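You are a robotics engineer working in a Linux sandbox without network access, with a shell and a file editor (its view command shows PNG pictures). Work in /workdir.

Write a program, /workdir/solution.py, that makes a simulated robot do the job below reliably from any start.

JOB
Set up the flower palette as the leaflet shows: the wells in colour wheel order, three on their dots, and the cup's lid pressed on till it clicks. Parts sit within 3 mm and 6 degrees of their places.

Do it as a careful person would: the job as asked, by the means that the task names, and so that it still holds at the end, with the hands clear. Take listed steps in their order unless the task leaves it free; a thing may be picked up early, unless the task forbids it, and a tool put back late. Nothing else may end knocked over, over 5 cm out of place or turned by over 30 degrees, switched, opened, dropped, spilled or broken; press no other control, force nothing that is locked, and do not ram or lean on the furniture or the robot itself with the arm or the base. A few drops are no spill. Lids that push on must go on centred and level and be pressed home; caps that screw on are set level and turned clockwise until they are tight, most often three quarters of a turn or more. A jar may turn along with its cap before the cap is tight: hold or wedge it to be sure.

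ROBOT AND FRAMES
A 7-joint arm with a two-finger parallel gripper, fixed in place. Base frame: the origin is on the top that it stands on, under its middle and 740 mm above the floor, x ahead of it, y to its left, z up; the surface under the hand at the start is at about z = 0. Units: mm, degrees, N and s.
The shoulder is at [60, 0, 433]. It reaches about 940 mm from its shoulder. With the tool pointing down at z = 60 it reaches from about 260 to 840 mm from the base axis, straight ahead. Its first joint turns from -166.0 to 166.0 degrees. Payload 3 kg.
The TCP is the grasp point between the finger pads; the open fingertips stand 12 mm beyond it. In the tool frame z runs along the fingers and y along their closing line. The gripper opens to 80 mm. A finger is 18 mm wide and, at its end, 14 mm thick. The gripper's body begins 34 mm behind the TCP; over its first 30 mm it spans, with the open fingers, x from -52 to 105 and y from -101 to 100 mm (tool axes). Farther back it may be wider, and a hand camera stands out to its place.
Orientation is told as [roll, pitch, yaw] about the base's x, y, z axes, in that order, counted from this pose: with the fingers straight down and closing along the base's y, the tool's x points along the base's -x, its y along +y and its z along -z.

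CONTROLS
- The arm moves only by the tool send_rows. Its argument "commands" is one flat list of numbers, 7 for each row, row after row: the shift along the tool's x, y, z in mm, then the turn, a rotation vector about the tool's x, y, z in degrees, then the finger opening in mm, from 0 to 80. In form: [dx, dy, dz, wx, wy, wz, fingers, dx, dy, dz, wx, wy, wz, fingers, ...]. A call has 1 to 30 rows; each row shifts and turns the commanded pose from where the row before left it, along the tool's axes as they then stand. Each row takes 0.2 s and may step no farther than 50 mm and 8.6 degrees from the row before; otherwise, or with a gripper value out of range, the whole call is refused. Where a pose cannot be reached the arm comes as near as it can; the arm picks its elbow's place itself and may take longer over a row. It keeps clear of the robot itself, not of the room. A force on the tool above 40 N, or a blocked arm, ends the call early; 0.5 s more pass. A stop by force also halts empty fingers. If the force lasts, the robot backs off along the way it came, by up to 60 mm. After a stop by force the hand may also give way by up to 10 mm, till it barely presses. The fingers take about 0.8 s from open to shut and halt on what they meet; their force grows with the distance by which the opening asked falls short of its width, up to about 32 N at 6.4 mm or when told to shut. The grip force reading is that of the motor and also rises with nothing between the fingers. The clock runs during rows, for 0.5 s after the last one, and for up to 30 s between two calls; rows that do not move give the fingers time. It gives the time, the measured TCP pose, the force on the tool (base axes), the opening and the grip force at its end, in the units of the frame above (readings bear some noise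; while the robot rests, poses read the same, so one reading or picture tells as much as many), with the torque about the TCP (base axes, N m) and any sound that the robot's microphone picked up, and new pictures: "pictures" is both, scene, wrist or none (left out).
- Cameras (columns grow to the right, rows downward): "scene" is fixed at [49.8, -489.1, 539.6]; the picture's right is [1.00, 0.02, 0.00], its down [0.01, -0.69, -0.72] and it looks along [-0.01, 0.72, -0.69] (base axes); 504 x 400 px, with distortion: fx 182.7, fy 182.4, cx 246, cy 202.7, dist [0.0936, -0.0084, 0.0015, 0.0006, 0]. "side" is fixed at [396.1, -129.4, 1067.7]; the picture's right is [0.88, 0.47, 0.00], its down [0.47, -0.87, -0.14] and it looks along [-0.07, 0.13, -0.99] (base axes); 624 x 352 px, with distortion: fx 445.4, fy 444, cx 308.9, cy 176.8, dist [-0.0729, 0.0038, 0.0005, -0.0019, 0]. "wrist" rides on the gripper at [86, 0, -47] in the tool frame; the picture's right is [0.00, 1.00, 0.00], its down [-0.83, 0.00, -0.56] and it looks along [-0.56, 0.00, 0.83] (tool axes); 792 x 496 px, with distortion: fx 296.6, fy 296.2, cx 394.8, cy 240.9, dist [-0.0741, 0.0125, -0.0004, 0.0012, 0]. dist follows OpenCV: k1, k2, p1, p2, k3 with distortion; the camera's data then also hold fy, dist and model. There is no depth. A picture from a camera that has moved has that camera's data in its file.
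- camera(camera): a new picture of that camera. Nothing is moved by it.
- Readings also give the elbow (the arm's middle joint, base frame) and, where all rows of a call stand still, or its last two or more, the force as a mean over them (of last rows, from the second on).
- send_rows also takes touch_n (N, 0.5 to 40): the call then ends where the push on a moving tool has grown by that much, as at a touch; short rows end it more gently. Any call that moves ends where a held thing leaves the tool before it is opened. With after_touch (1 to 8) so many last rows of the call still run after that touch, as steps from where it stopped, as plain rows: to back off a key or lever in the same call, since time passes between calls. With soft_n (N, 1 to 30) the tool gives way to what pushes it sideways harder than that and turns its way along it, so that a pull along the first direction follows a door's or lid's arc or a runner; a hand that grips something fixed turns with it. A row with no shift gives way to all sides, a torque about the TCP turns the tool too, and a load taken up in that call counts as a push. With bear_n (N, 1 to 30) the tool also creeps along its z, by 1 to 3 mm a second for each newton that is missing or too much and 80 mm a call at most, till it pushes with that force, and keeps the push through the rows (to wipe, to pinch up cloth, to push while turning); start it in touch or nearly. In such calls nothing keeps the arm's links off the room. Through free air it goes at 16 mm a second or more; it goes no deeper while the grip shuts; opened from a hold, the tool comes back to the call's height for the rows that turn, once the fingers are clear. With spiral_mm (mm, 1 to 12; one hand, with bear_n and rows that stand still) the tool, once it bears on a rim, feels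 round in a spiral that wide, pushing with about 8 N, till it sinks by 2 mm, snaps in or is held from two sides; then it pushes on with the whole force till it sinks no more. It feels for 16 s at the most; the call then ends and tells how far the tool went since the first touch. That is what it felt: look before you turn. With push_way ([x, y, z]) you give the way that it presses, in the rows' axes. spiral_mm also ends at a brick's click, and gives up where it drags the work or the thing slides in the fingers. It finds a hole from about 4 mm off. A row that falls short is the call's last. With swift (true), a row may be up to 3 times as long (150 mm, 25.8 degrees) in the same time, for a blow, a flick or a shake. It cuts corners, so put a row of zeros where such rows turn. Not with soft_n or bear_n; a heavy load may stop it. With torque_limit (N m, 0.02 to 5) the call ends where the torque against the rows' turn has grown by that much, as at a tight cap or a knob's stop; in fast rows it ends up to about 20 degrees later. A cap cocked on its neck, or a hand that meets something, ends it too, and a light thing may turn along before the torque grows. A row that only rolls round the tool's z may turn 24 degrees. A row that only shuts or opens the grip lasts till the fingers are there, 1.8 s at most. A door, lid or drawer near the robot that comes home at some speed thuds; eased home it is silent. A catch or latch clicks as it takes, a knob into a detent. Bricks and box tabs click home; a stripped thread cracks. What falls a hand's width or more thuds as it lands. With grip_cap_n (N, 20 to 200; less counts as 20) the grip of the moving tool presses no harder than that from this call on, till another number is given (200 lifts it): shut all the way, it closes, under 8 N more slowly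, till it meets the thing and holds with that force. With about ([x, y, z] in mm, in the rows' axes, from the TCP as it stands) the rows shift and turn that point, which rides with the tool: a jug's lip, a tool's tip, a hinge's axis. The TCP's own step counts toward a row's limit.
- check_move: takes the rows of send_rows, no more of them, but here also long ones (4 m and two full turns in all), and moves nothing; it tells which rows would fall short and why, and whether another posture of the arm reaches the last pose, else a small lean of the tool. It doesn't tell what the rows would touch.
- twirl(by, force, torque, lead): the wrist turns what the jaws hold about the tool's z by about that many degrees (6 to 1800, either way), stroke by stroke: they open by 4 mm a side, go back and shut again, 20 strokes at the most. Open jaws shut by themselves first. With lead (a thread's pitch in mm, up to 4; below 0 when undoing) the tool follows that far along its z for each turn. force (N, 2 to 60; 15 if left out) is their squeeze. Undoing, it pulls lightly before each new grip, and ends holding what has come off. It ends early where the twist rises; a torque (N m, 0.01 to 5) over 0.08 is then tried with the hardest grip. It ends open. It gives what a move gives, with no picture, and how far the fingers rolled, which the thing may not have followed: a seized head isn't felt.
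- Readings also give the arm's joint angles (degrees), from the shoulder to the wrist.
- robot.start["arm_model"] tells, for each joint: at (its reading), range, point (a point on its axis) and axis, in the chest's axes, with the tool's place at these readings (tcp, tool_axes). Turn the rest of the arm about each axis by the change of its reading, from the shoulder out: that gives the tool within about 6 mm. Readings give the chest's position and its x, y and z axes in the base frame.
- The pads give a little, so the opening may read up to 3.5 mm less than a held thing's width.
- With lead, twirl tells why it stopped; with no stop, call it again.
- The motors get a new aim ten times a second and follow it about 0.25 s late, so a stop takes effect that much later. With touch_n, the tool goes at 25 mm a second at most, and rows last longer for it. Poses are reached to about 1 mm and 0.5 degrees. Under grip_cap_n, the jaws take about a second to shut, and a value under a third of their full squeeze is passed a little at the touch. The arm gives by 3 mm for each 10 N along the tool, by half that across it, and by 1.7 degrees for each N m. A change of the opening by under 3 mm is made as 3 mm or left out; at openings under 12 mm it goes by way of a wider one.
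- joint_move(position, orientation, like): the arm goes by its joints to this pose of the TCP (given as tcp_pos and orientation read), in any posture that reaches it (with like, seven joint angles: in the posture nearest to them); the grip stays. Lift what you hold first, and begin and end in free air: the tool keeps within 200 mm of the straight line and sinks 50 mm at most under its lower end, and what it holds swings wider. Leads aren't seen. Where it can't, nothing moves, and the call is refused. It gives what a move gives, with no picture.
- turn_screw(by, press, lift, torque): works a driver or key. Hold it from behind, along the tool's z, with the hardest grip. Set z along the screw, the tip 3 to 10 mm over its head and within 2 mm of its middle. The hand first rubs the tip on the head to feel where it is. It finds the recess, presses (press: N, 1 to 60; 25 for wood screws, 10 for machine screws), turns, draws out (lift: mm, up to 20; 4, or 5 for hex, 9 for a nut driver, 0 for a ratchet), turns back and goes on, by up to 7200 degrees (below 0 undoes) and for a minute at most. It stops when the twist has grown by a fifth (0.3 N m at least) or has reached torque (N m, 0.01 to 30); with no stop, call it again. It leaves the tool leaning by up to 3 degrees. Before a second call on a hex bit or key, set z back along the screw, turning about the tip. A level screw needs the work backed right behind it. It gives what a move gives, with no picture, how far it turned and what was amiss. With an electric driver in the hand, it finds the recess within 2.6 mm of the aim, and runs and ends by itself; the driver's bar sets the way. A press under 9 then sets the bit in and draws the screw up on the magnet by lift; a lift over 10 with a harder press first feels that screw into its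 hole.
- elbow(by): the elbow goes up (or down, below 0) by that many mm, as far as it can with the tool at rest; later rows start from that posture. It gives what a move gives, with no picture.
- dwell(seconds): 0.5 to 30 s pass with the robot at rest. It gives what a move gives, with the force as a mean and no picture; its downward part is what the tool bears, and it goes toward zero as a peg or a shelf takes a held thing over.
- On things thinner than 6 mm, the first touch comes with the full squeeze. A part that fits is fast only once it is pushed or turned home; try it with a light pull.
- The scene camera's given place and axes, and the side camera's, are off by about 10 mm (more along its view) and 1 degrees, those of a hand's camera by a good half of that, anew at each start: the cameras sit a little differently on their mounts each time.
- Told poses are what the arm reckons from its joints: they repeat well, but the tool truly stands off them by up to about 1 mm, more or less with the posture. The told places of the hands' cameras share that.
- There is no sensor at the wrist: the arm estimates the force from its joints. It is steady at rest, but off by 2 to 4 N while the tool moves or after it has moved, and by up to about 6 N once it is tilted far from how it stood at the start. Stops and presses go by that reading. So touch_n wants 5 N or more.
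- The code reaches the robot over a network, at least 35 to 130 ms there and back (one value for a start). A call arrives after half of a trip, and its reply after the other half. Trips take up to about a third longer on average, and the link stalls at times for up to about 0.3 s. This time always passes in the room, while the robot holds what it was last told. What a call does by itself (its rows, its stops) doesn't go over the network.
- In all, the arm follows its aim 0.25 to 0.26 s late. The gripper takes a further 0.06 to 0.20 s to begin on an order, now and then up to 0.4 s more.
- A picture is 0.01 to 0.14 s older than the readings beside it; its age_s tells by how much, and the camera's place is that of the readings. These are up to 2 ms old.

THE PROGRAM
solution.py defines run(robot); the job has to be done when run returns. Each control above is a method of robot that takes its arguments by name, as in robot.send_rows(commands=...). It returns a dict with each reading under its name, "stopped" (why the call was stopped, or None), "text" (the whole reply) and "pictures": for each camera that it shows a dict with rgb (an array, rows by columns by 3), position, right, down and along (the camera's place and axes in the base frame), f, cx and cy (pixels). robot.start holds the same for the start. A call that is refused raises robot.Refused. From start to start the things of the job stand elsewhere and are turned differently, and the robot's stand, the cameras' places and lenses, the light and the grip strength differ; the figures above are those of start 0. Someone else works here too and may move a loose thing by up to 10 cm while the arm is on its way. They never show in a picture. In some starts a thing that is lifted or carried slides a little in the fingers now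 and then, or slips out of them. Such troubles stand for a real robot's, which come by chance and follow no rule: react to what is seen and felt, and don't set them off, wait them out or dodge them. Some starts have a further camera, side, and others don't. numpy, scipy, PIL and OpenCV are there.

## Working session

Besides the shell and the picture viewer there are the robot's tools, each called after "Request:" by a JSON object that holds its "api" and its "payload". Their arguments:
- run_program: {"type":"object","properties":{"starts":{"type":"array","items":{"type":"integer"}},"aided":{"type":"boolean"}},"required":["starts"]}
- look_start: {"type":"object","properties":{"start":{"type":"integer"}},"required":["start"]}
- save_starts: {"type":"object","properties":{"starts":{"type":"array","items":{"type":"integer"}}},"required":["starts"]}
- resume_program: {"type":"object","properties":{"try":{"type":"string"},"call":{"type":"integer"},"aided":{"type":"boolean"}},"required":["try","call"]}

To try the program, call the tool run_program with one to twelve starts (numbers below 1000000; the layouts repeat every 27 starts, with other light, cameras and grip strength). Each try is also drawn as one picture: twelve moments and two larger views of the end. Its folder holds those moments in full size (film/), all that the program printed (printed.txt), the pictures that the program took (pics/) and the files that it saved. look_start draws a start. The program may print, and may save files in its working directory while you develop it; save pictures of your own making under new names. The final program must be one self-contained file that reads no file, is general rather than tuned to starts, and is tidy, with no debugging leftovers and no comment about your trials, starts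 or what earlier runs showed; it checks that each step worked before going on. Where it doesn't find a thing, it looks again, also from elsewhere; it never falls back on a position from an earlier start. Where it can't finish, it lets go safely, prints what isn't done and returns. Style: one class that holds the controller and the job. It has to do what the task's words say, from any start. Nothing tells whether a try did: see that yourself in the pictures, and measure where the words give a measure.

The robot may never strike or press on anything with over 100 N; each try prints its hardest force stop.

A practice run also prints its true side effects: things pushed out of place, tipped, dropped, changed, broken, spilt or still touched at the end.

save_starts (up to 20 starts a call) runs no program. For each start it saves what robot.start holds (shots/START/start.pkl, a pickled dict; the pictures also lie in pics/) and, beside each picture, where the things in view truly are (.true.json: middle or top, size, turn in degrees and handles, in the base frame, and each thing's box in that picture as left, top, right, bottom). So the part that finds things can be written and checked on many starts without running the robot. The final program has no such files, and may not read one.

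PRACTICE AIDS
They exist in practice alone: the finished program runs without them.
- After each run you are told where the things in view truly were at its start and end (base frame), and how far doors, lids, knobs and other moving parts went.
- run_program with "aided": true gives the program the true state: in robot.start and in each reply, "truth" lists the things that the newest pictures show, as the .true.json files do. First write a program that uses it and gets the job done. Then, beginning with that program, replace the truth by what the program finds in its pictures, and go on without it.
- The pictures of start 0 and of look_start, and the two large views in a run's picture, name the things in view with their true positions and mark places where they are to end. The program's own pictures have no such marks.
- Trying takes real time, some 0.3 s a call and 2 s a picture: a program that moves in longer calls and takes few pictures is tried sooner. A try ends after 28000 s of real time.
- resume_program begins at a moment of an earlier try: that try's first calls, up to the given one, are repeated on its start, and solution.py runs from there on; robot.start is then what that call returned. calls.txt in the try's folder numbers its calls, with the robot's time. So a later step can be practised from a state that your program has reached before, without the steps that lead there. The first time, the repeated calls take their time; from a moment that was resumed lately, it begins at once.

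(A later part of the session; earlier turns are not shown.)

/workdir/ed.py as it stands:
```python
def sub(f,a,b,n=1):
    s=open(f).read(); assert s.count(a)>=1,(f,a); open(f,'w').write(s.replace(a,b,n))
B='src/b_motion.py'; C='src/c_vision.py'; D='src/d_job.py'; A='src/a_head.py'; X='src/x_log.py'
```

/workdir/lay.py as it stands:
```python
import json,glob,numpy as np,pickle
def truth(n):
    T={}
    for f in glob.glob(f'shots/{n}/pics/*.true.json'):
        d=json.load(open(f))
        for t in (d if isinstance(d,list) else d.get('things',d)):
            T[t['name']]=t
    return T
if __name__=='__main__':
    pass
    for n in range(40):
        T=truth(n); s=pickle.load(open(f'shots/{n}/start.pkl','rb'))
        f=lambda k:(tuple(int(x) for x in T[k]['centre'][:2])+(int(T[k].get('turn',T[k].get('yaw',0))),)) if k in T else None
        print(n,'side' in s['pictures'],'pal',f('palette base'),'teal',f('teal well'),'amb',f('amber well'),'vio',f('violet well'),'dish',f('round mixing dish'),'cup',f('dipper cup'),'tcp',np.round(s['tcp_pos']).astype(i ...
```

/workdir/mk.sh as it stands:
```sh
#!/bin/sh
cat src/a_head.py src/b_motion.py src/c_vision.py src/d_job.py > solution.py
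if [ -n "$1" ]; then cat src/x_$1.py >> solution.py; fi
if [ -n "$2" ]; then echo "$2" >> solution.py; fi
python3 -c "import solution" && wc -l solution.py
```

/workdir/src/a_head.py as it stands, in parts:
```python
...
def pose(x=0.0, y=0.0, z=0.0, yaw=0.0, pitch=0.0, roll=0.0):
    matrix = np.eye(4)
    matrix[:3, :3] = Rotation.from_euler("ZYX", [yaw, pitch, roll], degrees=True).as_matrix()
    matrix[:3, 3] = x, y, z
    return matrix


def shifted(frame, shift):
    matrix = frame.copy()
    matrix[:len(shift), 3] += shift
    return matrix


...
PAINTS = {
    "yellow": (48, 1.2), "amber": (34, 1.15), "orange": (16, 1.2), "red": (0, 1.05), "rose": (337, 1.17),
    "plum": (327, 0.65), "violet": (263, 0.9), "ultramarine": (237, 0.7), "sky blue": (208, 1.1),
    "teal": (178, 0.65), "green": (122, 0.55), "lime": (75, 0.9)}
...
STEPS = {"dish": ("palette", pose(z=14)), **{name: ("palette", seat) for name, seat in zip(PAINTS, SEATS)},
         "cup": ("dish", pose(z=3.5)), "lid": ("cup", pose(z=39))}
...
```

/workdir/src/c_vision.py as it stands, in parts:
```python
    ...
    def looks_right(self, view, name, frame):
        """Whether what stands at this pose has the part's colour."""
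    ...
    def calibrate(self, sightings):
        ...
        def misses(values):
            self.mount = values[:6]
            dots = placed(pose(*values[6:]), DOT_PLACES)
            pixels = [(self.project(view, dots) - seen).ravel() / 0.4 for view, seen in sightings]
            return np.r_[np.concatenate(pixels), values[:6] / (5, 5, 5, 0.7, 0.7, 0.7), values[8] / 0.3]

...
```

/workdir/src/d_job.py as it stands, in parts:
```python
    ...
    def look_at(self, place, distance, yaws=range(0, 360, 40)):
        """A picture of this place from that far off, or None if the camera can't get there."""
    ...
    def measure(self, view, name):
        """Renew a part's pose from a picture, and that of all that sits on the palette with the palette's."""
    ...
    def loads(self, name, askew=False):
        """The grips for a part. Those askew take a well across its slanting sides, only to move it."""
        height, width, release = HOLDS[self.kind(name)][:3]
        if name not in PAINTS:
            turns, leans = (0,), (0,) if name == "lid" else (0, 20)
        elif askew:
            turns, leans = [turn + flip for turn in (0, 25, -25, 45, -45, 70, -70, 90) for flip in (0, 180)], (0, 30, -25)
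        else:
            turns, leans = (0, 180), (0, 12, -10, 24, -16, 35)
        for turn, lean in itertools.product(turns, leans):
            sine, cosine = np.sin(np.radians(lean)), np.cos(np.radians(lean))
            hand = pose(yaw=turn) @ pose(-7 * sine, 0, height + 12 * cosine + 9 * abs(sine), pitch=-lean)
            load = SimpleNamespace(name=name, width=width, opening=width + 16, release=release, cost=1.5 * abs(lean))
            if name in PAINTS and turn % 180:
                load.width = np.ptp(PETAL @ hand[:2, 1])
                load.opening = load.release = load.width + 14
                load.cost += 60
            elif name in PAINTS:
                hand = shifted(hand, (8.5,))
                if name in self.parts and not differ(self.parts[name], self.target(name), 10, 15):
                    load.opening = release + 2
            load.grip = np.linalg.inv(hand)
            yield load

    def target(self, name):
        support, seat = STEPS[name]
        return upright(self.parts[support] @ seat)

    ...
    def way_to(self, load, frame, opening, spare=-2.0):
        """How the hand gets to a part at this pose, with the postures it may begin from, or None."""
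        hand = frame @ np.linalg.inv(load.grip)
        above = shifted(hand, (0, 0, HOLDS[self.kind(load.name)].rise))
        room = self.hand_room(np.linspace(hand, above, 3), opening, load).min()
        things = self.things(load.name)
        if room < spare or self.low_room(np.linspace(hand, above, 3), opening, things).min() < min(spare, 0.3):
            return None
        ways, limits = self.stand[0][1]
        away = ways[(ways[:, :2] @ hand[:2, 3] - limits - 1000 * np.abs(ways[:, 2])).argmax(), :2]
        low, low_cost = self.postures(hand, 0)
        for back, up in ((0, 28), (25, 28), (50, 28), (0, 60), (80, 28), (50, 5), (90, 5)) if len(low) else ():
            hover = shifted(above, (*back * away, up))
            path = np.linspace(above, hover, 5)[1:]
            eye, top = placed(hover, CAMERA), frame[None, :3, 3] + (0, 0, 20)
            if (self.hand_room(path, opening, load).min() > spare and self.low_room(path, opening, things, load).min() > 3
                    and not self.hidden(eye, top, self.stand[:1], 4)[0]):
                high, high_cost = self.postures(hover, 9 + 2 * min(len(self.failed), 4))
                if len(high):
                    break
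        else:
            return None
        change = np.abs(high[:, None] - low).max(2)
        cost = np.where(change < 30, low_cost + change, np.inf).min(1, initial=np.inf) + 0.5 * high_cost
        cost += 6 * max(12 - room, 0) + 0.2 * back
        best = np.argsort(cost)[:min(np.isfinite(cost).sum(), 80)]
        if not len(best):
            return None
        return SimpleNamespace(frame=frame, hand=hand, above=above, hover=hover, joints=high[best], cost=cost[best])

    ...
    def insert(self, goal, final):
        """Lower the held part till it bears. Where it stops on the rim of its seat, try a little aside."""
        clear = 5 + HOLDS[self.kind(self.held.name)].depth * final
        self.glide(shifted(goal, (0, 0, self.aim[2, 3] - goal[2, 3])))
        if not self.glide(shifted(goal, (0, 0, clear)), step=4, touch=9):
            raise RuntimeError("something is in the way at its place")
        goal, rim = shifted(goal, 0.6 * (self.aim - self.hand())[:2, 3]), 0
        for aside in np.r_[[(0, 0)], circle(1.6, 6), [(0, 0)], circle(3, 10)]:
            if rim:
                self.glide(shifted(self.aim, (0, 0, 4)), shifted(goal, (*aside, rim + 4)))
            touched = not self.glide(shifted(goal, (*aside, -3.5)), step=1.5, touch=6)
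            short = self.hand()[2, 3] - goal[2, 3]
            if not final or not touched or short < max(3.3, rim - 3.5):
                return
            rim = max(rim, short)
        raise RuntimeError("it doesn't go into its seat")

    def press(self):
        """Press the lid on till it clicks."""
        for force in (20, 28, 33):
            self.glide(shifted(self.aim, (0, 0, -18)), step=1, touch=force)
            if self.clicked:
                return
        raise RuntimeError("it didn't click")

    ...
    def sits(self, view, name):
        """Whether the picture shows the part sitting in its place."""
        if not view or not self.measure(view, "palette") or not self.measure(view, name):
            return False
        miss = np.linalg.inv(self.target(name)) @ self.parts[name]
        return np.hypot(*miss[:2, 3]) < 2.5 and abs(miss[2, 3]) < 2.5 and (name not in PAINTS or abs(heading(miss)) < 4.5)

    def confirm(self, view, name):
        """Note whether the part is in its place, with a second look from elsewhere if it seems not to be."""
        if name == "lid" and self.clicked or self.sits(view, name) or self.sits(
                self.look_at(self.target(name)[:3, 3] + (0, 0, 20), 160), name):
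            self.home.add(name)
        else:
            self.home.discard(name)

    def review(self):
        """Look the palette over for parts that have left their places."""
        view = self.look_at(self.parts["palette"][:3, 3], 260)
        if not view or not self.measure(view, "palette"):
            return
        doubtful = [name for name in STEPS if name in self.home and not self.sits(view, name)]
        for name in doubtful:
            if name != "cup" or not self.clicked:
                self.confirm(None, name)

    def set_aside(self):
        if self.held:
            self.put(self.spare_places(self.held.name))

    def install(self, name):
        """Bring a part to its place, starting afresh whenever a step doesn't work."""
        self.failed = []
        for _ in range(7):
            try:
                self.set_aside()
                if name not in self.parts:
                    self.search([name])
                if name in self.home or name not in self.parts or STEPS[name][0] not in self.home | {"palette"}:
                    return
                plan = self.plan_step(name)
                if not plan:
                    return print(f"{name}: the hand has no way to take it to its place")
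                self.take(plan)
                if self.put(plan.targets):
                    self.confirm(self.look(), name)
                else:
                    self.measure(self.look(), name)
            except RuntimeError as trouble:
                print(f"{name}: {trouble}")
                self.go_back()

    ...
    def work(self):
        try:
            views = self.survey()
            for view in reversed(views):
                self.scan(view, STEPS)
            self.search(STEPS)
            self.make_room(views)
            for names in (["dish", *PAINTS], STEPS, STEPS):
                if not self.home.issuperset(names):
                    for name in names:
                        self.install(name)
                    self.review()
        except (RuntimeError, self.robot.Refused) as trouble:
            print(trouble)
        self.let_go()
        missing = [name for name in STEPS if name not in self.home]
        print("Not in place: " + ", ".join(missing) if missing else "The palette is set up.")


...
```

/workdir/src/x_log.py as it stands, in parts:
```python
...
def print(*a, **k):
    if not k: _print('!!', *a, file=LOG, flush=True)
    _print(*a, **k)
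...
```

```bash
cd /workdir; for r in 019_start19 019_start8 019_start1; do grep -B3 -A1 '^INSERT' runs/$r/log.txt | grep -v '^--' | cut -c1-150 | awk '/goal/{g=$0} /touch_n.: 6/{t=$0} /touch_n.: 9/{u=$0} /^INSERT/{print $0; print u; print t}' | sed 's/q \[[^]]*\]//' | head -24; done
```

```text
INSERT dish [0.1 -0.4 0.5 -0.0 0.0 0.0]
  49 s t80.8 [243.0 -214.3 52.1] F [0 1 -2] w52.7  {'touch_n': 9}  
  50 s t83.2 [243.2 -213.8 42.3] F [-0 -0 0] w52.7  {'touch_n': 6} stopped in row 9: touch 
INSERT yellow [-0.6 -0.1 0.2 0.0 0.0 0.0]
  72 s t109.5 [316.1 -281.8 42.8] F [-1 0 0] w31.4  {'touch_n': 9}  
  73 s t111.9 [316.3 -282.2 33.4] F [0 1 -0] w31.4  {'touch_n': 6} stopped in row 9: touch 
INSERT amber [-1.3 -0.2 2.2 -0.0 0.0 0.0]
  96 s t141.2 [270.3 -308.6 45.2] F [-2 2 -1] w31.4  {'touch_n': 9}  
  97 s t143.6 [270.7 -309.6 37.3] F [-1 0 -0] w31.4  {'touch_n': 6} stopped in row 9: touch 
INSERT orange [-0.5 0.3 0.8 -0.0 0.0 0.0]
  120 s t173.2 [218.3 -312.1 42.8] F [-1 2 -1] w31.4  {'touch_n': 9}  
  121 s t175.7 [217.7 -312.4 33.7] F [-1 1 0] w31.4  {'touch_n': 6} stopped in row 9: touch 
INSERT red [-0.1 -0.3 0.6 0.0 0.0 0.0]
  143 s t201.9 [170.9 -287.6 43.2] F [-1 1 1] w31.4  {'touch_n': 9}  
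  144 s t204.4 [171.2 -287.7 34.0] F [-2 1 2] w31.4  {'touch_n': 6} stopped in row 9: touch 
INSERT rose [0.2 0.2 0.6 0.0 0.0 0.0]
  169 s t234.8 [142.4 -241.8 42.4] F [-1 1 -0] w31.4  {'touch_n': 9}  
  170 s t237.4 [142.3 -241.6 33.0] F [-1 2 0] w31.4  {'touch_n': 6} stopped in row 10: touch 
INSERT violet [0.0 -0.1 0.4 0.0 0.0 0.0]
  195 s t267.9 [168.8 -145.0 45.7] F [-0 0 0] w31.4  {'touch_n': 9}  
  196 s t270.2 [168.7 -145.0 36.6] F [-0 -0 0] w31.4  {'touch_n': 6} stopped in row 9: touch 
INSERT sky blue [-0.0 -0.0 1.4 0.0 0.0 0.0]
  220 s t299.5 [263.8 -110.6 44.4] F [-2 2 0] w31.1  {'touch_n': 9}  
  221 s t301.9 [263.6 -110.3 36.2] F [-2 1 -1] w31.1  {'touch_n': 6} stopped in row 9: touch 
INSERT dish [-0.1 0.4 0.4 0.0 0.0 0.0]
  50 s t78.8 [299.0 24.6 52.4] F [0 -1 -2] w53.1  {'touch_n': 9}  
  51 s t81.2 [298.8 24.5 42.9] F [0 -0 1] w53.1  {'touch_n': 6} stopped in row 10: touch 
INSERT yellow [-0.1 -0.0 0.8 -0.0 0.0 0.0]
  73 s t106.6 [398.6 19.3 43.0] F [-1 -1 -1] w31.4  {'touch_n': 9}  
  74 s t109.0 [398.7 19.3 33.9] F [-1 -1 -0] w31.4  {'touch_n': 6} stopped in row 9: touch 
INSERT amber [-0.1 0.2 0.9 0.0 0.0 0.0]
  96 s t135.1 [380.7 -31.4 43.0] F [-2 -1 -1] w31.4  {'touch_n': 9}  
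  97 s t137.5 [381.1 -31.2 34.2] F [0 0 1] w31.4  {'touch_n': 6} stopped in row 9: touch 
INSERT orange [-0.1 0.3 2.6 0.0 0.0 0.0]
  120 s t164.9 [342.2 -67.0 43.6] F [0 -1 -0] w31.4  {'touch_n': 9}  
  121 s t167.0 [342.1 -66.7 36.4] F [-2 -1 0] w31.4  {'touch_n': 6} stopped in row 8: touch 
INSERT red [0.0 0.0 0.9 0.0 0.0 0.0]
  148 s t200.1 [289.8 -77.2 42.6] F [-1 -1 -1] w31.5  {'touch_n': 9}  
  149 s t202.6 [289.7 -77.3 33.3] F [1 -0 0] w31.5  {'touch_n': 6} stopped in row 10: touch 
INSERT plum [0.6 -0.1 2.6 -0.0 0.0 0.0]
  174 s t231.8 [208.5 -19.6 46.7] F [2 -1 0] w31.5  {'touch_n': 9}  
  175 s t233.9 [207.9 -20.0 39.4] F [3 -2 0] w31.5  {'touch_n': 6} stopped in row 7: touch 
INSERT violet [0.5 -0.2 3.3 -0.0 0.0 0.0]
  205 s t270.6 [196.9 31.1 46.7] F [0 -1 1] w31.5  {'touch_n': 9}  
  206 s t272.7 [197.7 31.2 40.2] F [0 -2 -0] w31.5  {'touch_n': 6} stopped in row 7: touch 
INSERT sky blue [-0.0 -0.1 0.7 0.0 0.0 0.0]
  232 s t304.7 [249.7 114.1 45.6] F [-1 -2 2] w31.5  {'touch_n': 9}  
  233 s t307.2 [250.3 114.6 36.5] F [-1 -2 1] w31.5  {'touch_n': 6} stopped in row 10: touch 
INSERT dish [0.4 -0.4 -0.9 0.0 0.0 0.0]
  55 s t99.2 [281.0 319.8 50.3] F [0 0 -2] w53.2  {'touch_n': 9}  
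  56 s t102.0 [281.1 320.1 39.5] F [-1 2 -0] w53.2  {'touch_n': 6} stopped in row 10: touch 
INSERT yellow [-0.8 0.2 1.9 -0.0 0.0 0.0]
  78 s t130.8 [384.5 319.6 41.8] F [1 2 -1] w31.4  {'touch_n': 9}  
  79 s t133.1 [384.8 319.9 34.2] F [0 1 1] w31.4  {'touch_n': 6} stopped in row 9: touch 
INSERT amber [-0.2 1.0 0.6 0.0 0.0 0.0]
  117 s t179.2 [369.0 268.7 42.6] F [-2 0 -1] w31.4  {'touch_n': 9}  
  118 s t181.5 [369.4 269.5 33.5] F [-1 -0 -1] w31.4  {'touch_n': 6} stopped in row 9: touch 
INSERT orange [-0.6 -0.3 3.0 0.0 0.0 0.0]
  140 s t208.0 [332.8 229.5 44.0] F [-1 1 -1] w31.4  {'touch_n': 9}  
  141 s t210.2 [332.5 230.2 36.9] F [-2 1 -1] w31.4  {'touch_n': 6} stopped in row 8: touch 
INSERT red [0.0 -0.1 0.5 0.0 0.0 0.0]
  164 s t235.5 [280.3 217.6 45.7] F [-0 0 -3] w31.4  {'touch_n': 9}  
  165 s t237.8 [280.1 217.6 36.3] F [0 1 -1] w31.4  {'touch_n': 6} stopped in row 9: touch 
INSERT rose [-0.2 0.4 1.1 0.0 0.0 0.0]
  188 s t264.9 [230.0 232.8 43.1] F [-0 0 -0] w31.4  {'touch_n': 9}  
  189 s t267.2 [230.0 232.8 34.7] F [0 0 -1] w31.4  {'touch_n': 6} stopped in row 9: touch 
INSERT plum [0.2 0.3 1.2 0.0 0.0 0.0]
  217 s t301.4 [191.2 269.0 42.2] F [1 3 -0] w31.4  {'touch_n': 9}  
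  218 s t303.7 [190.8 269.3 33.2] F [1 0 2] w31.4  {'touch_n': 6} stopped in row 9: touch 
INSERT violet [-0.1 -0.4 -0.4 0.0 0.0 0.0]
  256 s t349.0 [295.8 606.0 29.7] F [-2 1 -1] w31.4  {'touch_n': 9}  
  257 s t350.7 [295.9 606.3 24.1] F [-2 -0 -0] w31.4  {'touch_n': 6} stopped in row 6: touch 
```

```bash
cd /workdir; grep -n -B22 -A3 'way to its place has changed' runs/019_start1/log.txt | cut -c1-210; grep -n -B8 'stands differently' runs/019_start*/log.txt | cut -c1-210
```

```text
407-    match violet q0.60 d [-0.8 0.1 0.1 -0.2 0.3 0.0] tilt 0 err [-0.7 -0.6 -0.2 0.2]
408-    grip [9.5 -0.0 19.1 0.1 -0.1 0.0] true-in-hand [-8.8 0.5 -8.8] tilt 0
409-  237 s t328.6 [222.2 -59.2 75.9] F [0 2 -1] w31.4 q [17 29 -15 163 145 13 29]   
410-  238 j t329.9 [275.0 9.7 78.2] F [0 2 -3] w31.4 q [35 28 -12 158 135 8 17]   
411-  239 j t331.1 [292.8 108.8 80.4] F [0 0 -2] w31.4 q [50 28 -7 154 122 4 7]   
412-240 joint_move REFUSED [262 220 83] [37 27 19 163 43 -13 55] it found no way there; nothing moved
413-  241 j t332.8 [288.7 133.3 79.6] F [-0 2 -1] w31.4 q [40 28 10 158 85 -6 28]   
414-  242 j t334.5 [262.1 220.5 82.8] F [1 1 -2] w31.4 q [37 28 20 163 43 -13 55]   
415-  243 j t336.1 [177.2 319.9 85.1] F [1 0 -2] w31.4 q [69 26 5 160 18 -6 55]   
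416-  245 s t336.9 [177.2 319.9 84.9] F [1 0 -2] w31.4 q [69 26 5 160 19 -6 55] {'pictures': 'wrist'}  
417-    match violet q0.00 d [-0.0 -0.9 0.0 0.4 0.1 -0.0] tilt 4 err [1.7 0.8 3.8 0.3]
418-    match violet q0.55 d [0.0 -0.5 -1.8 -0.2 -3.9 0.1] tilt 4 err [1.6 0.3 2.0 -0.3]
419-    match violet q0.00 d [-8.3 -0.2 -5.1 10.3 5.1 -2.3] tilt 4 err [10.0 -0.0 -1.4 10.4]
420-    grip [10.9 0.5 20.2 0.3 3.8 -0.1] true-in-hand [-7.8 -0.1 -10.9] tilt 4
421-    match palette q0.49 d [0.3 0.4 0.7 -0.1 -0.3 0.0] tilt 0 err [1.0 0.7 -0.2 -0.1]
422-  246 s t338.2 [176.8 320.2 58.3] F [-0 2 -1] w31.4 q [76 33 1 158 21 -12 57]   
423-  247 s t339.0 [176.6 320.2 58.4] F [-0 2 -1] w31.4 q [76 33 1 158 21 -12 56] {'pictures': 'wrist'}  
424-    match violet q0.57 d [-0.3 0.0 0.1 -0.0 0.1 -0.0] tilt 0 err [2.8 0.7 -0.7 -0.3]
425-    match violet q0.57 d [0.3 0.1 0.3 0.1 -0.0 0.0] tilt 0 err [2.3 0.6 -0.4 -0.2]
426-    match violet q0.57 d [0.3 0.1 0.3 0.1 -0.1 0.1] tilt 0 err [2.3 0.6 -0.4 -0.2]
427-    grip [11.1 0.5 20.2 0.3 3.7 -0.1] true-in-hand [-7.7 0.2 -10.0] tilt 0
428-    match palette q0.44 d [-0.2 -0.1 0.3 -0.1 -0.3 -0.1] tilt 0 err [0.9 0.6 0.1 -0.3]
429:!! violet: the way to its place has changed
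430-  248 s t340.2 [175.6 319.9 86.1] F [1 1 -2] w31.4 q [80 26 -2 160 23 -8 56]   
431-  249 j t342.0 [234.0 464.3 81.8] F [-3 0 -1] w31.4 q [82 35 -9 134 12 9 46]   
432-  250 j t343.6 [296.1 605.4 77.5] F [2 1 -1] w31.4 q [71 49 -2 102 -1 26 37]   
runs/019_start1/log.txt-590-  338 j t451.1 [252.0 129.2 98.2] F [-0 1 -0] w48.5 q [33 18 2 162 -13 28 2]   
runs/019_start1/log.txt-591-  339 j t452.9 [227.8 85.8 77.4] F [1 0 -1] w48.5 q [23 24 0 164 35 28 -8]   
runs/019_start1/log.txt-592-  341 s t453.7 [227.9 86.0 77.5] F [1 0 -1] w48.5 q [23 24 0 164 35 28 -8] {'pictures': 'wrist'}  
runs/019_start1/log.txt-593-    match teal q0.63 d [0.7 1.6 1.2 1.3 0.4 -0.0] tilt 0 err [0.5 0.6 -1.2 1.0]
runs/019_start1/log.txt-594-  342 s t454.9 [228.8 87.8 50.5] F [-0 2 0] w48.5 q [22 31 2 160 37 25 -10]   
runs/019_start1/log.txt-595-  343 s t455.7 [228.7 87.8 50.7] F [-0 2 0] w48.5 q [22 31 2 160 37 25 -10] {'pictures': 'wrist'}  
runs/019_start1/log.txt-596-    match teal q0.00 d [0.2 1.2 1.6 -0.8 0.0 -0.0] tilt 0 err [12.8 98.7 0.4 6.2]
runs/019_start1/log.txt-597-    spot teal [204.7 -9.8 2.9 -10.8 -0.0 -0.0]
runs/019_start1/log.txt:598:!! teal: it stands differently than it seemed
--
runs/019_start19/log.txt-46-  24 s t50.0 [262.1 -235.2 93.4] F [-0 1 -1] w68.2 q [-42 31 -18 142 -131 -12 -16]   
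runs/019_start19/log.txt-47-  25 j t52.1 [223.7 -281.5 91.3] F [-0 2 -1] w68.2 q [-50 26 -20 154 -80 -4 -33]   
runs/019_start19/log.txt-48-  26 j t53.5 [174.5 -322.1 89.2] F [-1 0 -1] w68.2 q [-73 24 -4 153 -59 10 -18]   
runs/019_start19/log.txt-49-  27 j t55.3 [116.1 -353.1 87.7] F [-0 0 -1] w68.2 q [-80 25 -1 150 -26 19 -11]   
runs/019_start19/log.txt-50-  28 j t56.8 [49.4 -373.4 85.6] F [-0 2 -0] w68.2 q [-88 27 -3 143 3 29 -3]   
runs/019_start19/log.txt-51-  30 s t57.7 [49.6 -373.5 85.7] F [-0 2 -0] w68.2 q [-88 27 -3 144 3 29 -3] {'pictures': 'wrist'}  
runs/019_start19/log.txt-52-    match dish q0.00 d [-0.6 4.9 -1.3 0.0 0.3 -0.3] tilt 0 err [49.0 -10.9 -1.5 -0.0]
runs/019_start19/log.txt-53-    spot dish [-4.2 -362.0 4.0 -0.0 0.0 -0.0]
runs/019_start19/log.txt:54:!! dish: it stands differently than it seemed
--
runs/019_start8/log.txt-754-    match cup q0.79 d [0.4 0.2 0.3 -0.0 -0.1 0.1] tilt 0 err [0.8 0.8 0.2 -0.0]
runs/019_start8/log.txt-755-HOME cup True [-0.6 0.1 0.1 -0.1 -0.1 0.1]
runs/019_start8/log.txt-756-PLAN lid [0.0 0.0 24.5 0.0 0.0 0.0] cost 230  0.3s
runs/019_start8/log.txt-757-  405 s t528.3 [300.0 24.3 121.0] F [-0 -1 -0] w32.6 q [20 11 -11 168 17 22 -5]   
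runs/019_start8/log.txt-758-  406 j t531.0 [344.6 -394.2 80.7] F [-2 -1 0] w32.6 q [-46 34 -6 135 16 12 -6]   
runs/019_start8/log.txt-759-  408 s t531.8 [345.0 -393.3 81.1] F [-1 -1 -0] w32.6 q [-46 34 -6 135 16 12 -6] {'pictures': 'wrist'}  
runs/019_start8/log.txt-760-    match lid q0.00 d [-3.6 -0.6 -0.8 0.0 -0.2 0.1] tilt 0 err [89.6 -45.1 -1.2 -0.0]
runs/019_start8/log.txt-761-    spot lid [259.7 -349.5 5.1 -0.0 0.0 -0.0]
runs/019_start8/log.txt:762:!! lid: it stands differently than it seemed
```

```bash
cd /workdir; cat > e2.py <<'E'
from ed import *
sub(D,"(0, 12, -10, 24, -16, 35)","(0, 12, -10, 24, -16, 30, 35)")
sub(D,"hand = pose(yaw=turn) @ pose(-7 * sine, 0,","hand = pose(yaw=turn) @ pose(-6 * sine, 0,")
sub(D,"hand = shifted(hand, (8.5,))","hand = shifted(hand, (9,))")
sub(D,"< min(spare, 0.3):","< min(spare, 0):")
sub(D,"short < max(3.3, rim - 3.5)","short < max(3.6, rim - 3.5)")
sub(D,"for force in (20, 28, 33):","for force in (20, 27, 32):")
sub(C,"values[:6] / (5, 5, 5, 0.7, 0.7, 0.7)","values[:6] / (5, 5, 10, 0.7, 0.7, 0.7)")
sub(D,'''        if not view or not self.measure(view, "palette") or not self.measure(view, name):''','''        if not view or not self.measure(view, STEPS[name][0]) or not self.measure(view, name):''')
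sub(D,'''            self.home.add(name)
        else:''','''            self.home.add(name)
            self.parts[name] = self.target(name)
        else:''')
s=open(D).read()
a=s.index("    def review(self):"); b=s.index("    def set_aside")
s=s[:a]+'''    def review(self):
        """Look the palette over, and look closer where a well doesn't show its paint in its place."""
        view = self.look_at(self.parts["palette"][:3, 3], 260)
        for name in PAINTS if view else ():
            if name in self.home and not self.looks_right(view, name, self.target(name)):
                self.confirm(None, name)

'''+s[b:]
open(D,'w').write(s)
sub(D,'''        except RuntimeError as trouble:
            print(trouble)
        if self.held:''','''        except (RuntimeError, self.robot.Refused) as trouble:
            print(trouble)
        if self.held:''')
E
python3 e2.py && ./mk.sh log && (for n in 8 19 1 3; do python3 mock.py $n > /tmp/m$n.txt 2>&1 & done; wait; cat /tmp/m8.txt /tmp/m19.txt /tmp/m1.txt /tmp/m3.txt); nproc
```

```text
1248 solution.py
== 8
The palette is set up.
  t 554 calls 361 pics 137 cpu 34 ['cal6', 'shift10', 'green:via(155,30)']
== 19
rose: the hand has no way to take it to its place
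plum: the hand has no way to take it to its place
violet: the hand has no way to take it to its place
ultramarine: the hand has no way to take it to its place
sky blue: the hand has no way to take it to its place
rose: the hand has no way to take it to its place
plum: the hand has no way to take it to its place
violet: the hand has no way to take it to its place
ultramarine: the hand has no way to take it to its place
sky blue: the hand has no way to take it to its place
rose: the hand has no way to take it to its place
plum: the hand has no way to take it to its place
violet: the hand has no way to take it to its place
ultramarine: the hand has no way to take it to its place
sky blue: the hand has no way to take it to its place
Not in place: rose, plum, violet, ultramarine, sky blue
  t 324 calls 208 pics 91 cpu 42 ['cal6']
== 1
The palette is set up.
  t 516 calls 343 pics 129 cpu 30 ['cal6', 'amber:via(180,30)']
== 3
The palette is set up.
  t 482 calls 320 pics 125 cpu 30 ['cal6']
2
```

Request:
{"api": "run_program", "payload": {"starts": [2,4,5,6,7,9,10,11], "aided": true}}

```text
start 2: the program ran to its end; ended at 490 s after 377 calls; force stops 0; side effects: none; picture: runs/020_start2/film.png
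truly, at the start (base frame, mm): palette base middle [302.0, -131.0, 10.0], turned -135.0 degrees; yellow well middle [499.0, 74.0, 14.0], turned -147.0 degrees; amber well middle [10.0, -235.0, 14.0], turned -139.0 degrees; orange well middle [338.0, 169.0, 10.0], turned 130.0 degrees; red well middle [507.0, -39.0, 14.0], turned -136.0 degrees; rose well middle [551.0, 126.0, 14.0], turned -124.0 degrees; plum well middle [612.0, 66.0, 14.0], turned -137.0 degrees; violet well middle [-46.0, -284.0, 14.0], turned -129.0 degrees; ultramarine well middle [490.0, 187.0, 14.0], turned -138.0 degrees; sky blue well middle [446.0, 22.0, 14.0], turned -126.0 degrees; teal well middle [67.0, -187.0, 14.0], turned -143.0 degrees; green well middle [410.0, 230.0, 10.0], turned 81.0 degrees; lime well middle [559.0, 13.0, 14.0], turned -140.0 degrees; round mixing dish middle [135.0, -301.0, 17.0], turned 41.0 degrees; dipper cup middle [19.0, -347.0, 27.0], turned 41.0 degrees; dipper lid middle [73.0, -411.0, 17.0], turned 41.0 degrees
truly, at the end (base frame, mm): palette base middle [302.0, -131.0, 10.0], turned -135.0 degrees; yellow well middle [368.0, -197.0, 24.0], turned -135.0 degrees; amber well middle [326.0, -221.0, 24.0], turned -165.0 degrees; orange well middle [278.0, -222.0, 24.0], turned 165.0 degrees; red well middle [236.0, -197.0, 24.0], turned 135.0 degrees; rose well middle [211.0, -156.0, 24.0], turned 105.0 degrees; plum well middle [211.0, -107.0, 24.0], turned 75.0 degrees; violet well middle [236.0, -64.0, 24.0], turned 45.0 degrees; ultramarine well middle [278.0, -40.0, 24.0], turned 15.0 degrees; sky blue well middle [326.0, -40.0, 24.0], turned -14.0 degrees; teal well middle [368.0, -65.0, 24.0], turned -45.0 degrees; green well middle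 [392.0, -106.0, 24.0], turned -74.0 degrees; lime well middle [392.0, -154.0, 24.0], turned -105.0 degrees; round mixing dish middle [302.0, -131.0, 27.0], turned 85.0 degrees; dipper cup middle [302.0, -131.0, 41.0], turned 116.0 degrees; dipper lid middle [302.0, -131.0, 70.0], turned -34.0 degrees
The palette is set up.
t 490.1 calls 377

start 4: the program ran to its end; ended at 73 s after 30 calls; force stops 1, the hardest at 64 N; side effects: none; picture: runs/020_start4/film.png
truly, at the start (base frame, mm): palette base middle [280.0, 120.0, 10.0], turned -90.0 degrees; yellow well middle [300.0, 405.0, 14.0], turned -102.0 degrees; amber well middle [172.0, -180.0, 14.0], turned -97.0 degrees; orange well middle [214.0, 360.0, 14.0], turned 151.0 degrees; red well middle [386.0, 331.0, 14.0], turned -91.0 degrees; rose well middle [300.0, 479.0, 14.0], turned -79.0 degrees; plum well middle [386.0, 479.0, 14.0], turned -92.0 degrees; violet well middle [163.0, -253.0, 14.0], turned -87.0 degrees; ultramarine well middle [214.0, 479.0, 14.0], turned -93.0 degrees; sky blue well middle [300.0, 331.0, 14.0], turned -81.0 degrees; teal well middle [181.0, -106.0, 14.0], turned -101.0 degrees; green well middle [107.0, 379.0, 10.0], turned -107.0 degrees; lime well middle [386.0, 405.0, 14.0], turned -95.0 degrees; round mixing dish middle [308.0, -144.0, 17.0], turned 83.0 degrees; dipper cup middle [254.0, -256.0, 27.0], turned 83.0 degrees; dipper lid middle [337.0, -266.0, 17.0], turned 83.0 degrees
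truly, at the end (base frame, mm): palette base middle [280.0, 120.0, 10.0], turned -90.0 degrees; yellow well middle [300.0, 405.0, 14.0], turned -102.0 degrees; amber well middle [172.0, -180.0, 14.0], turned -97.0 degrees; orange well middle [214.0, 360.0, 14.0], turned 151.0 degrees; red well middle [386.0, 331.0, 14.0], turned -91.0 degrees; rose well middle [300.0, 479.0, 14.0], turned -79.0 degrees; plum well middle [386.0, 479.0, 14.0], turned -92.0 degrees; violet well middle [163.0, -253.0, 14.0], turned -87.0 degrees; ultramarine well middle [214.0, 479.0, 14.0], turned -93.0 degrees; sky blue well middle [300.0, 331.0, 14.0], turned -81.0 degrees; teal well middle [181.0, -106.0, 14.0], turned -101.0 degrees; green well middle [107.0, 379.0, 10.0], turned -107.0 degrees; lime well middle [386.0, 405.0, 14.0], turned -95.0 degrees; round mixing dish middle [308.0, -144.0, 17.0], turned 83.0 degrees; dipper cup middle [254.0, -256.0, 27.0], turned 83.0 degrees; dipper lid middle [337.0, -266.0, 17.0], turned 83.0 degrees
the arm was stopped on its way
Not in place: dish, yellow, amber, orange, red, rose, plum, violet, ultramarine, sky blue, teal, green, lime, cup, lid
t 73.0 calls 30

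start 5: the program ran to its end; ended at 47 s after 23 calls; force stops 1, the hardest at 48 N; side effects: none; picture: runs/020_start5/film.png
truly, at the start (base frame, mm): palette base middle [363.0, -42.0, 10.0], turned -136.0 degrees; yellow well middle [569.0, 145.0, 14.0], turned -147.0 degrees; amber well middle [98.0, -198.0, 14.0], turned -140.0 degrees; orange well middle [377.0, 233.0, 10.0], turned -39.0 degrees; red well middle [578.0, 32.0, 14.0], turned -136.0 degrees; rose well middle [622.0, 197.0, 14.0], turned -124.0 degrees; plum well middle [682.0, 136.0, 14.0], turned -137.0 degrees; violet well middle [41.0, -245.0, 14.0], turned -130.0 degrees; ultramarine well middle [561.0, 258.0, 14.0], turned -138.0 degrees; sky blue well middle [517.0, 93.0, 14.0], turned -126.0 degrees; teal well middle [155.0, -151.0, 14.0], turned -144.0 degrees; green well middle [456.0, 153.0, 14.0], turned -127.0 degrees; lime well middle [630.0, 84.0, 14.0], turned -140.0 degrees; round mixing dish middle [222.0, -266.0, 17.0], turned 40.0 degrees; dipper cup middle [106.0, -310.0, 27.0], turned 40.0 degrees; dipper lid middle [159.0, -374.0, 17.0], turned 40.0 degrees
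truly, at the end (base frame, mm): palette base middle [363.0, -42.0, 10.0], turned -136.0 degrees; yellow well middle [569.0, 145.0, 14.0], turned -147.0 degrees; amber well middle [98.0, -198.0, 14.0], turned -140.0 degrees; orange well middle [377.0, 233.0, 10.0], turned -39.0 degrees; red well middle [578.0, 32.0, 14.0], turned -136.0 degrees; rose well middle [622.0, 197.0, 14.0], turned -124.0 degrees; plum well middle [682.0, 136.0, 14.0], turned -137.0 degrees; violet well middle [41.0, -245.0, 14.0], turned -130.0 degrees; ultramarine well middle [561.0, 258.0, 14.0], turned -138.0 degrees; sky blue well middle [517.0, 93.0, 14.0], turned -126.0 degrees; teal well middle [155.0, -151.0, 14.0], turned -144.0 degrees; green well middle [456.0, 153.0, 14.0], turned -127.0 degrees; lime well middle [630.0, 84.0, 14.0], turned -140.0 degrees; round mixing dish middle [222.0, -266.0, 17.0], turned 40.0 degrees; dipper cup middle [106.0, -310.0, 27.0], turned 40.0 degrees; dipper lid middle [159.0, -374.0, 17.0], turned 40.0 degrees
the arm was stopped on its way
Not in place: dish, yellow, amber, orange, red, rose, plum, violet, ultramarine, sky blue, teal, green, lime, cup, lid
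t 47.1 calls 23

start 6: the program ran to its end; ended at 553 s after 407 calls; force stops 0; side effects: none; picture: runs/020_start6/film.png
truly, at the start (base frame, mm): palette base middle [388.0, -14.0, 10.0], turned -134.0 degrees; yellow well middle [605.0, 180.0, 14.0], turned -147.0 degrees; amber well middle [117.0, -167.0, 14.0], turned -133.0 degrees; orange well middle [489.0, 327.0, 10.0], turned -64.0 degrees; red well middle [613.0, 67.0, 14.0], turned -136.0 degrees; rose well middle [657.0, 232.0, 14.0], turned -124.0 degrees; plum well middle [718.0, 172.0, 14.0], turned -137.0 degrees; violet well middle [67.0, -222.0, 14.0], turned -123.0 degrees; ultramarine well middle [596.0, 293.0, 14.0], turned -138.0 degrees; sky blue well middle [552.0, 128.0, 14.0], turned -126.0 degrees; teal well middle [167.0, -113.0, 14.0], turned -137.0 degrees; green well middle [491.0, 189.0, 14.0], turned -127.0 degrees; lime well middle [665.0, 119.0, 14.0], turned -140.0 degrees; round mixing dish middle [248.0, -218.0, 17.0], turned 47.0 degrees; dipper cup middle [139.0, -277.0, 27.0], turned 47.0 degrees; dipper lid middle [200.0, -334.0, 17.0], turned 47.0 degrees
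truly, at the end (base frame, mm): palette base middle [388.0, -14.0, 10.0], turned -134.0 degrees; yellow well middle [455.0, -79.0, 24.0], turned -135.0 degrees; amber well middle [413.0, -104.0, 24.0], turned -164.0 degrees; orange well middle [365.0, -105.0, 24.0], turned 166.0 degrees; red well middle [323.0, -81.0, 24.0], turned 136.0 degrees; rose well middle [298.0, -40.0, 24.0], turned 106.0 degrees; plum well middle [297.0, 9.0, 24.0], turned 76.0 degrees; violet well middle [320.0, 52.0, 24.0], turned 46.0 degrees; ultramarine well middle [362.0, 77.0, 24.0], turned 16.0 degrees; sky blue well middle [411.0, 78.0, 24.0], turned -14.0 degrees; teal well middle [454.0, 54.0, 24.0], turned -44.0 degrees; green well middle [478.0, 12.0, 24.0], turned -75.0 degrees; lime well middle [479.0, -36.0, 24.0], turned -104.0 degrees; round mixing dish middle [388.0, -14.0, 27.0], turned 93.0 degrees; dipper cup middle [388.0, -13.0, 41.0], turned 123.0 degrees; dipper lid middle [388.0, -13.0, 70.0], turned 123.0 degrees
The palette is set up.
t 552.8 calls 407

start 7: the program ran to its end; ended at 521 s after 411 calls; force stops 0; side effects: none; picture: runs/020_start7/film.png
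truly, at the start (base frame, mm): palette base middle [304.0, 119.0, 10.0], turned -86.0 degrees; yellow well middle [300.0, 405.0, 14.0], turned -102.0 degrees; amber well middle [198.0, -174.0, 14.0], turned -108.0 degrees; orange well middle [96.0, 429.0, 10.0], turned -87.0 degrees; red well middle [386.0, 331.0, 14.0], turned -91.0 degrees; rose well middle [300.0, 479.0, 14.0], turned -79.0 degrees; plum well middle [386.0, 479.0, 14.0], turned -92.0 degrees; violet well middle [175.0, -244.0, 14.0], turned -98.0 degrees; ultramarine well middle [214.0, 479.0, 14.0], turned -93.0 degrees; sky blue well middle [300.0, 331.0, 14.0], turned -81.0 degrees; teal well middle [221.0, -103.0, 14.0], turned -112.0 degrees; green well middle [106.0, 352.0, 10.0], turned -64.0 degrees; lime well middle [386.0, 405.0, 14.0], turned -95.0 degrees; round mixing dish middle [339.0, -164.0, 17.0], turned 72.0 degrees; dipper cup middle [264.0, -264.0, 27.0], turned 72.0 degrees; dipper lid middle [343.0, -290.0, 17.0], turned 72.0 degrees
truly, at the end (base frame, mm): palette base middle [304.0, 119.0, 10.0], turned -86.0 degrees; yellow well middle [398.0, 125.0, 24.0], turned -87.0 degrees; amber well middle [388.0, 78.0, 24.0], turned -117.0 degrees; orange well middle [356.0, 41.0, 24.0], turned -146.0 degrees; red well middle [310.0, 26.0, 24.0], turned -176.0 degrees; rose well middle [263.0, 35.0, 24.0], turned 154.0 degrees; plum well middle [226.0, 67.0, 24.0], turned 124.0 degrees; violet well middle [211.0, 114.0, 24.0], turned 93.0 degrees; ultramarine well middle [221.0, 161.0, 24.0], turned 63.0 degrees; sky blue well middle [252.0, 197.0, 24.0], turned 34.0 degrees; teal well middle [299.0, 212.0, 24.0], turned 4.0 degrees; green well middle [346.0, 203.0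, 24.0], turned -26.0 degrees; lime well middle [382.0, 171.0, 24.0], turned -56.0 degrees; round mixing dish middle [305.0, 120.0, 27.0], turned 135.0 degrees; dipper cup middle [305.0, 120.0, 41.0], turned 165.0 degrees; dipper lid middle [305.0, 120.0, 70.0], turned -164.0 degrees
plum: the plum slipped out of the fingers
violet: the violet slipped out of the fingers
The palette is set up.
t 520.6 calls 411

start 9: the program ran to its end; ended at 492 s after 384 calls; force stops 0; side effects: none; picture: runs/020_start9/film.png
truly, at the start (base frame, mm): palette base middle [336.0, -106.0, 10.0], turned -136.0 degrees; yellow well middle [538.0, 115.0, 14.0], turned -150.0 degrees; amber well middle [55.0, -242.0, 14.0], turned -144.0 degrees; orange well middle [480.0, 179.0, 14.0], turned -126.0 degrees; red well middle [540.0, 2.0, 14.0], turned -139.0 degrees; rose well middle [593.0, 165.0, 14.0], turned -127.0 degrees; plum well middle [650.0, 101.0, 14.0], turned -140.0 degrees; violet well middle [-5.0, -285.0, 14.0], turned -134.0 degrees; ultramarine well middle [535.0, 228.0, 14.0], turned -141.0 degrees; sky blue well middle [483.0, 66.0, 14.0], turned -129.0 degrees; teal well middle [115.0, -198.0, 14.0], turned -148.0 degrees; green well middle [418.0, 146.0, 14.0], turned 7.0 degrees; lime well middle [595.0, 51.0, 14.0], turned -143.0 degrees; round mixing dish middle [174.0, -317.0, 17.0], turned 36.0 degrees; dipper cup middle [56.0, -354.0, 27.0], turned 36.0 degrees; dipper lid middle [105.0, -421.0, 17.0], turned 36.0 degrees
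truly, at the end (base frame, mm): palette base middle [336.0, -106.0, 10.0], turned -136.0 degrees; yellow well middle [400.0, -173.0, 24.0], turned -137.0 degrees; amber well middle [358.0, -197.0, 24.0], turned -167.0 degrees; orange well middle [309.0, -195.0, 24.0], turned 164.0 degrees; red well middle [268.0, -170.0, 24.0], turned 133.0 degrees; rose well middle [244.0, -127.0, 24.0], turned 103.0 degrees; plum well middle [246.0, -79.0, 24.0], turned 73.0 degrees; violet well middle [271.0, -37.0, 24.0], turned 43.0 degrees; ultramarine well middle [314.0, -15.0, 24.0], turned 14.0 degrees; sky blue well middle [362.0, -16.0, 24.0], turned -16.0 degrees; teal well middle [403.0, -41.0, 24.0], turned -46.0 degrees; green well middle [427.0, -84.0, 24.0], turned -77.0 degrees; lime well middle [425.0, -132.0, 24.0], turned -106.0 degrees; round mixing dish middle [335.0, -106.0, 27.0], turned 80.0 degrees; dipper cup middle [335.0, -106.0, 41.0], turned 110.0 degrees; dipper lid middle [335.0, -106.0, 70.0], turned 140.0 degrees
The palette is set up.
t 492.1 calls 384

start 10: the program ran to its end; ended at 594 s after 449 calls; force stops 1, the hardest at 87 N; side effects: none; picture: runs/020_start10/film.png
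truly, at the start (base frame, mm): palette base middle [291.0, 159.0, 10.0], turned -91.0 degrees; yellow well middle [296.0, 457.0, 14.0], turned -105.0 degrees; amber well middle [191.0, -123.0, 14.0], turned -91.0 degrees; orange well middle [95.0, 434.0, 10.0], turned 146.0 degrees; red well middle [378.0, 378.0, 14.0], turned -94.0 degrees; rose well middle [301.0, 530.0, 14.0], turned -82.0 degrees; plum well middle [386.0, 525.0, 14.0], turned -95.0 degrees; violet well middle [190.0, -197.0, 14.0], turned -81.0 degrees; ultramarine well middle [215.0, 535.0, 14.0], turned -96.0 degrees; sky blue well middle [292.0, 383.0, 14.0], turned -84.0 degrees; teal well middle [193.0, -49.0, 14.0], turned -95.0 degrees; green well middle [211.0, 442.0, 14.0], turned -168.0 degrees; lime well middle [382.0, 452.0, 14.0], turned -98.0 degrees; round mixing dish middle [324.0, -74.0, 17.0], turned 89.0 degrees; dipper cup middle [281.0, -191.0, 27.0], turned 89.0 degrees; dipper lid middle [364.0, -193.0, 17.0], turned 89.0 degrees
truly, at the end (base frame, mm): palette base middle [306.0, 159.0, 10.0], turned -91.0 degrees; yellow well middle [399.0, 158.0, 24.0], turned -91.0 degrees; amber well middle [387.0, 111.0, 24.0], turned -121.0 degrees; orange well middle [352.0, 77.0, 24.0], turned -151.0 degrees; red well middle [305.0, 64.0, 24.0], turned 179.0 degrees; rose well middle [258.0, 77.0, 24.0], turned 150.0 degrees; plum well middle [224.0, 113.0, 24.0], turned 120.0 degrees; violet well middle [211.0, 160.0, 24.0], turned 90.0 degrees; ultramarine well middle [225.0, 206.0, 24.0], turned 60.0 degrees; sky blue well middle [260.0, 240.0, 24.0], turned 29.0 degrees; teal well middle [307.0, 252.0, 24.0], turned 0.0 degrees; green well middle [354.0, 239.0, 24.0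], turned -31.0 degrees; lime well middle [387.0, 205.0, 24.0], turned -61.0 degrees; round mixing dish middle [307.0, 159.0, 27.0], turned 148.0 degrees; dipper cup middle [307.0, 159.0, 41.0], turned 147.0 degrees; dipper lid middle [307.0, 159.0, 70.0], turned -176.0 degrees
amber: the way to its place has changed
The palette is set up.
t 594.1 calls 449

start 11: the program ran to its end; ended at 566 s after 430 calls; force stops 0; side effects: none; picture: runs/020_start11/film.png
truly, at the start (base frame, mm): palette base middle [297.0, -126.0, 10.0], turned -130.0 degrees; yellow well middle [499.0, 74.0, 14.0], turned -147.0 degrees; amber well middle [0.0, -256.0, 14.0], turned -146.0 degrees; orange well middle [303.0, 162.0, 10.0], turned 126.0 degrees; red well middle [507.0, -39.0, 14.0], turned -136.0 degrees; rose well middle [551.0, 126.0, 14.0], turned -124.0 degrees; plum well middle [612.0, 66.0, 14.0], turned -137.0 degrees; violet well middle [-61.0, -298.0, 14.0], turned -136.0 degrees; ultramarine well middle [490.0, 187.0, 14.0], turned -138.0 degrees; sky blue well middle [446.0, 22.0, 14.0], turned -126.0 degrees; teal well middle [61.0, -214.0, 14.0], turned -150.0 degrees; green well middle [446.0, 129.0, 14.0], turned 81.0 degrees; lime well middle [559.0, 13.0, 14.0], turned -140.0 degrees; round mixing dish middle [117.0, -335.0, 17.0], turned 34.0 degrees; dipper cup middle [-3.0, -369.0, 27.0], turned 34.0 degrees; dipper lid middle [44.0, -437.0, 17.0], turned 34.0 degrees
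truly, at the end (base frame, mm): palette base middle [297.0, -126.0, 10.0], turned -130.0 degrees; yellow well middle [368.0, -186.0, 24.0], turned -130.0 degrees; amber well middle [329.0, -215.0, 24.0], turned -160.0 degrees; orange well middle [281.0, -219.0, 24.0], turned 170.0 degrees; red well middle [237.0, -197.0, 24.0], turned 139.0 degrees; rose well middle [208.0, -159.0, 24.0], turned 110.0 degrees; plum well middle [204.0, -110.0, 24.0], turned 80.0 degrees; violet well middle [225.0, -65.0, 24.0], turned 51.0 degrees; ultramarine well middle [264.0, -38.0, 24.0], turned 21.0 degrees; sky blue well middle [313.0, -34.0, 24.0], turned -11.0 degrees; teal well middle [357.0, -54.0, 24.0], turned -40.0 degrees; green well middle [384.0, -93.0, 24.0], turned -70.0 degrees; lime well middle [389.0, -142.0, 24.0], turned -100.0 degrees; round mixing dish middle [296.0, -126.0, 27.0], turned 85.0 degrees; dipper cup middle [296.0, -126.0, 41.0], turned 84.0 degrees; dipper lid middle [296.0, -126.0, 70.0], turned -35.0 degrees
sky blue: it was not where it had been
The palette is set up.
t 565.5 calls 430
```

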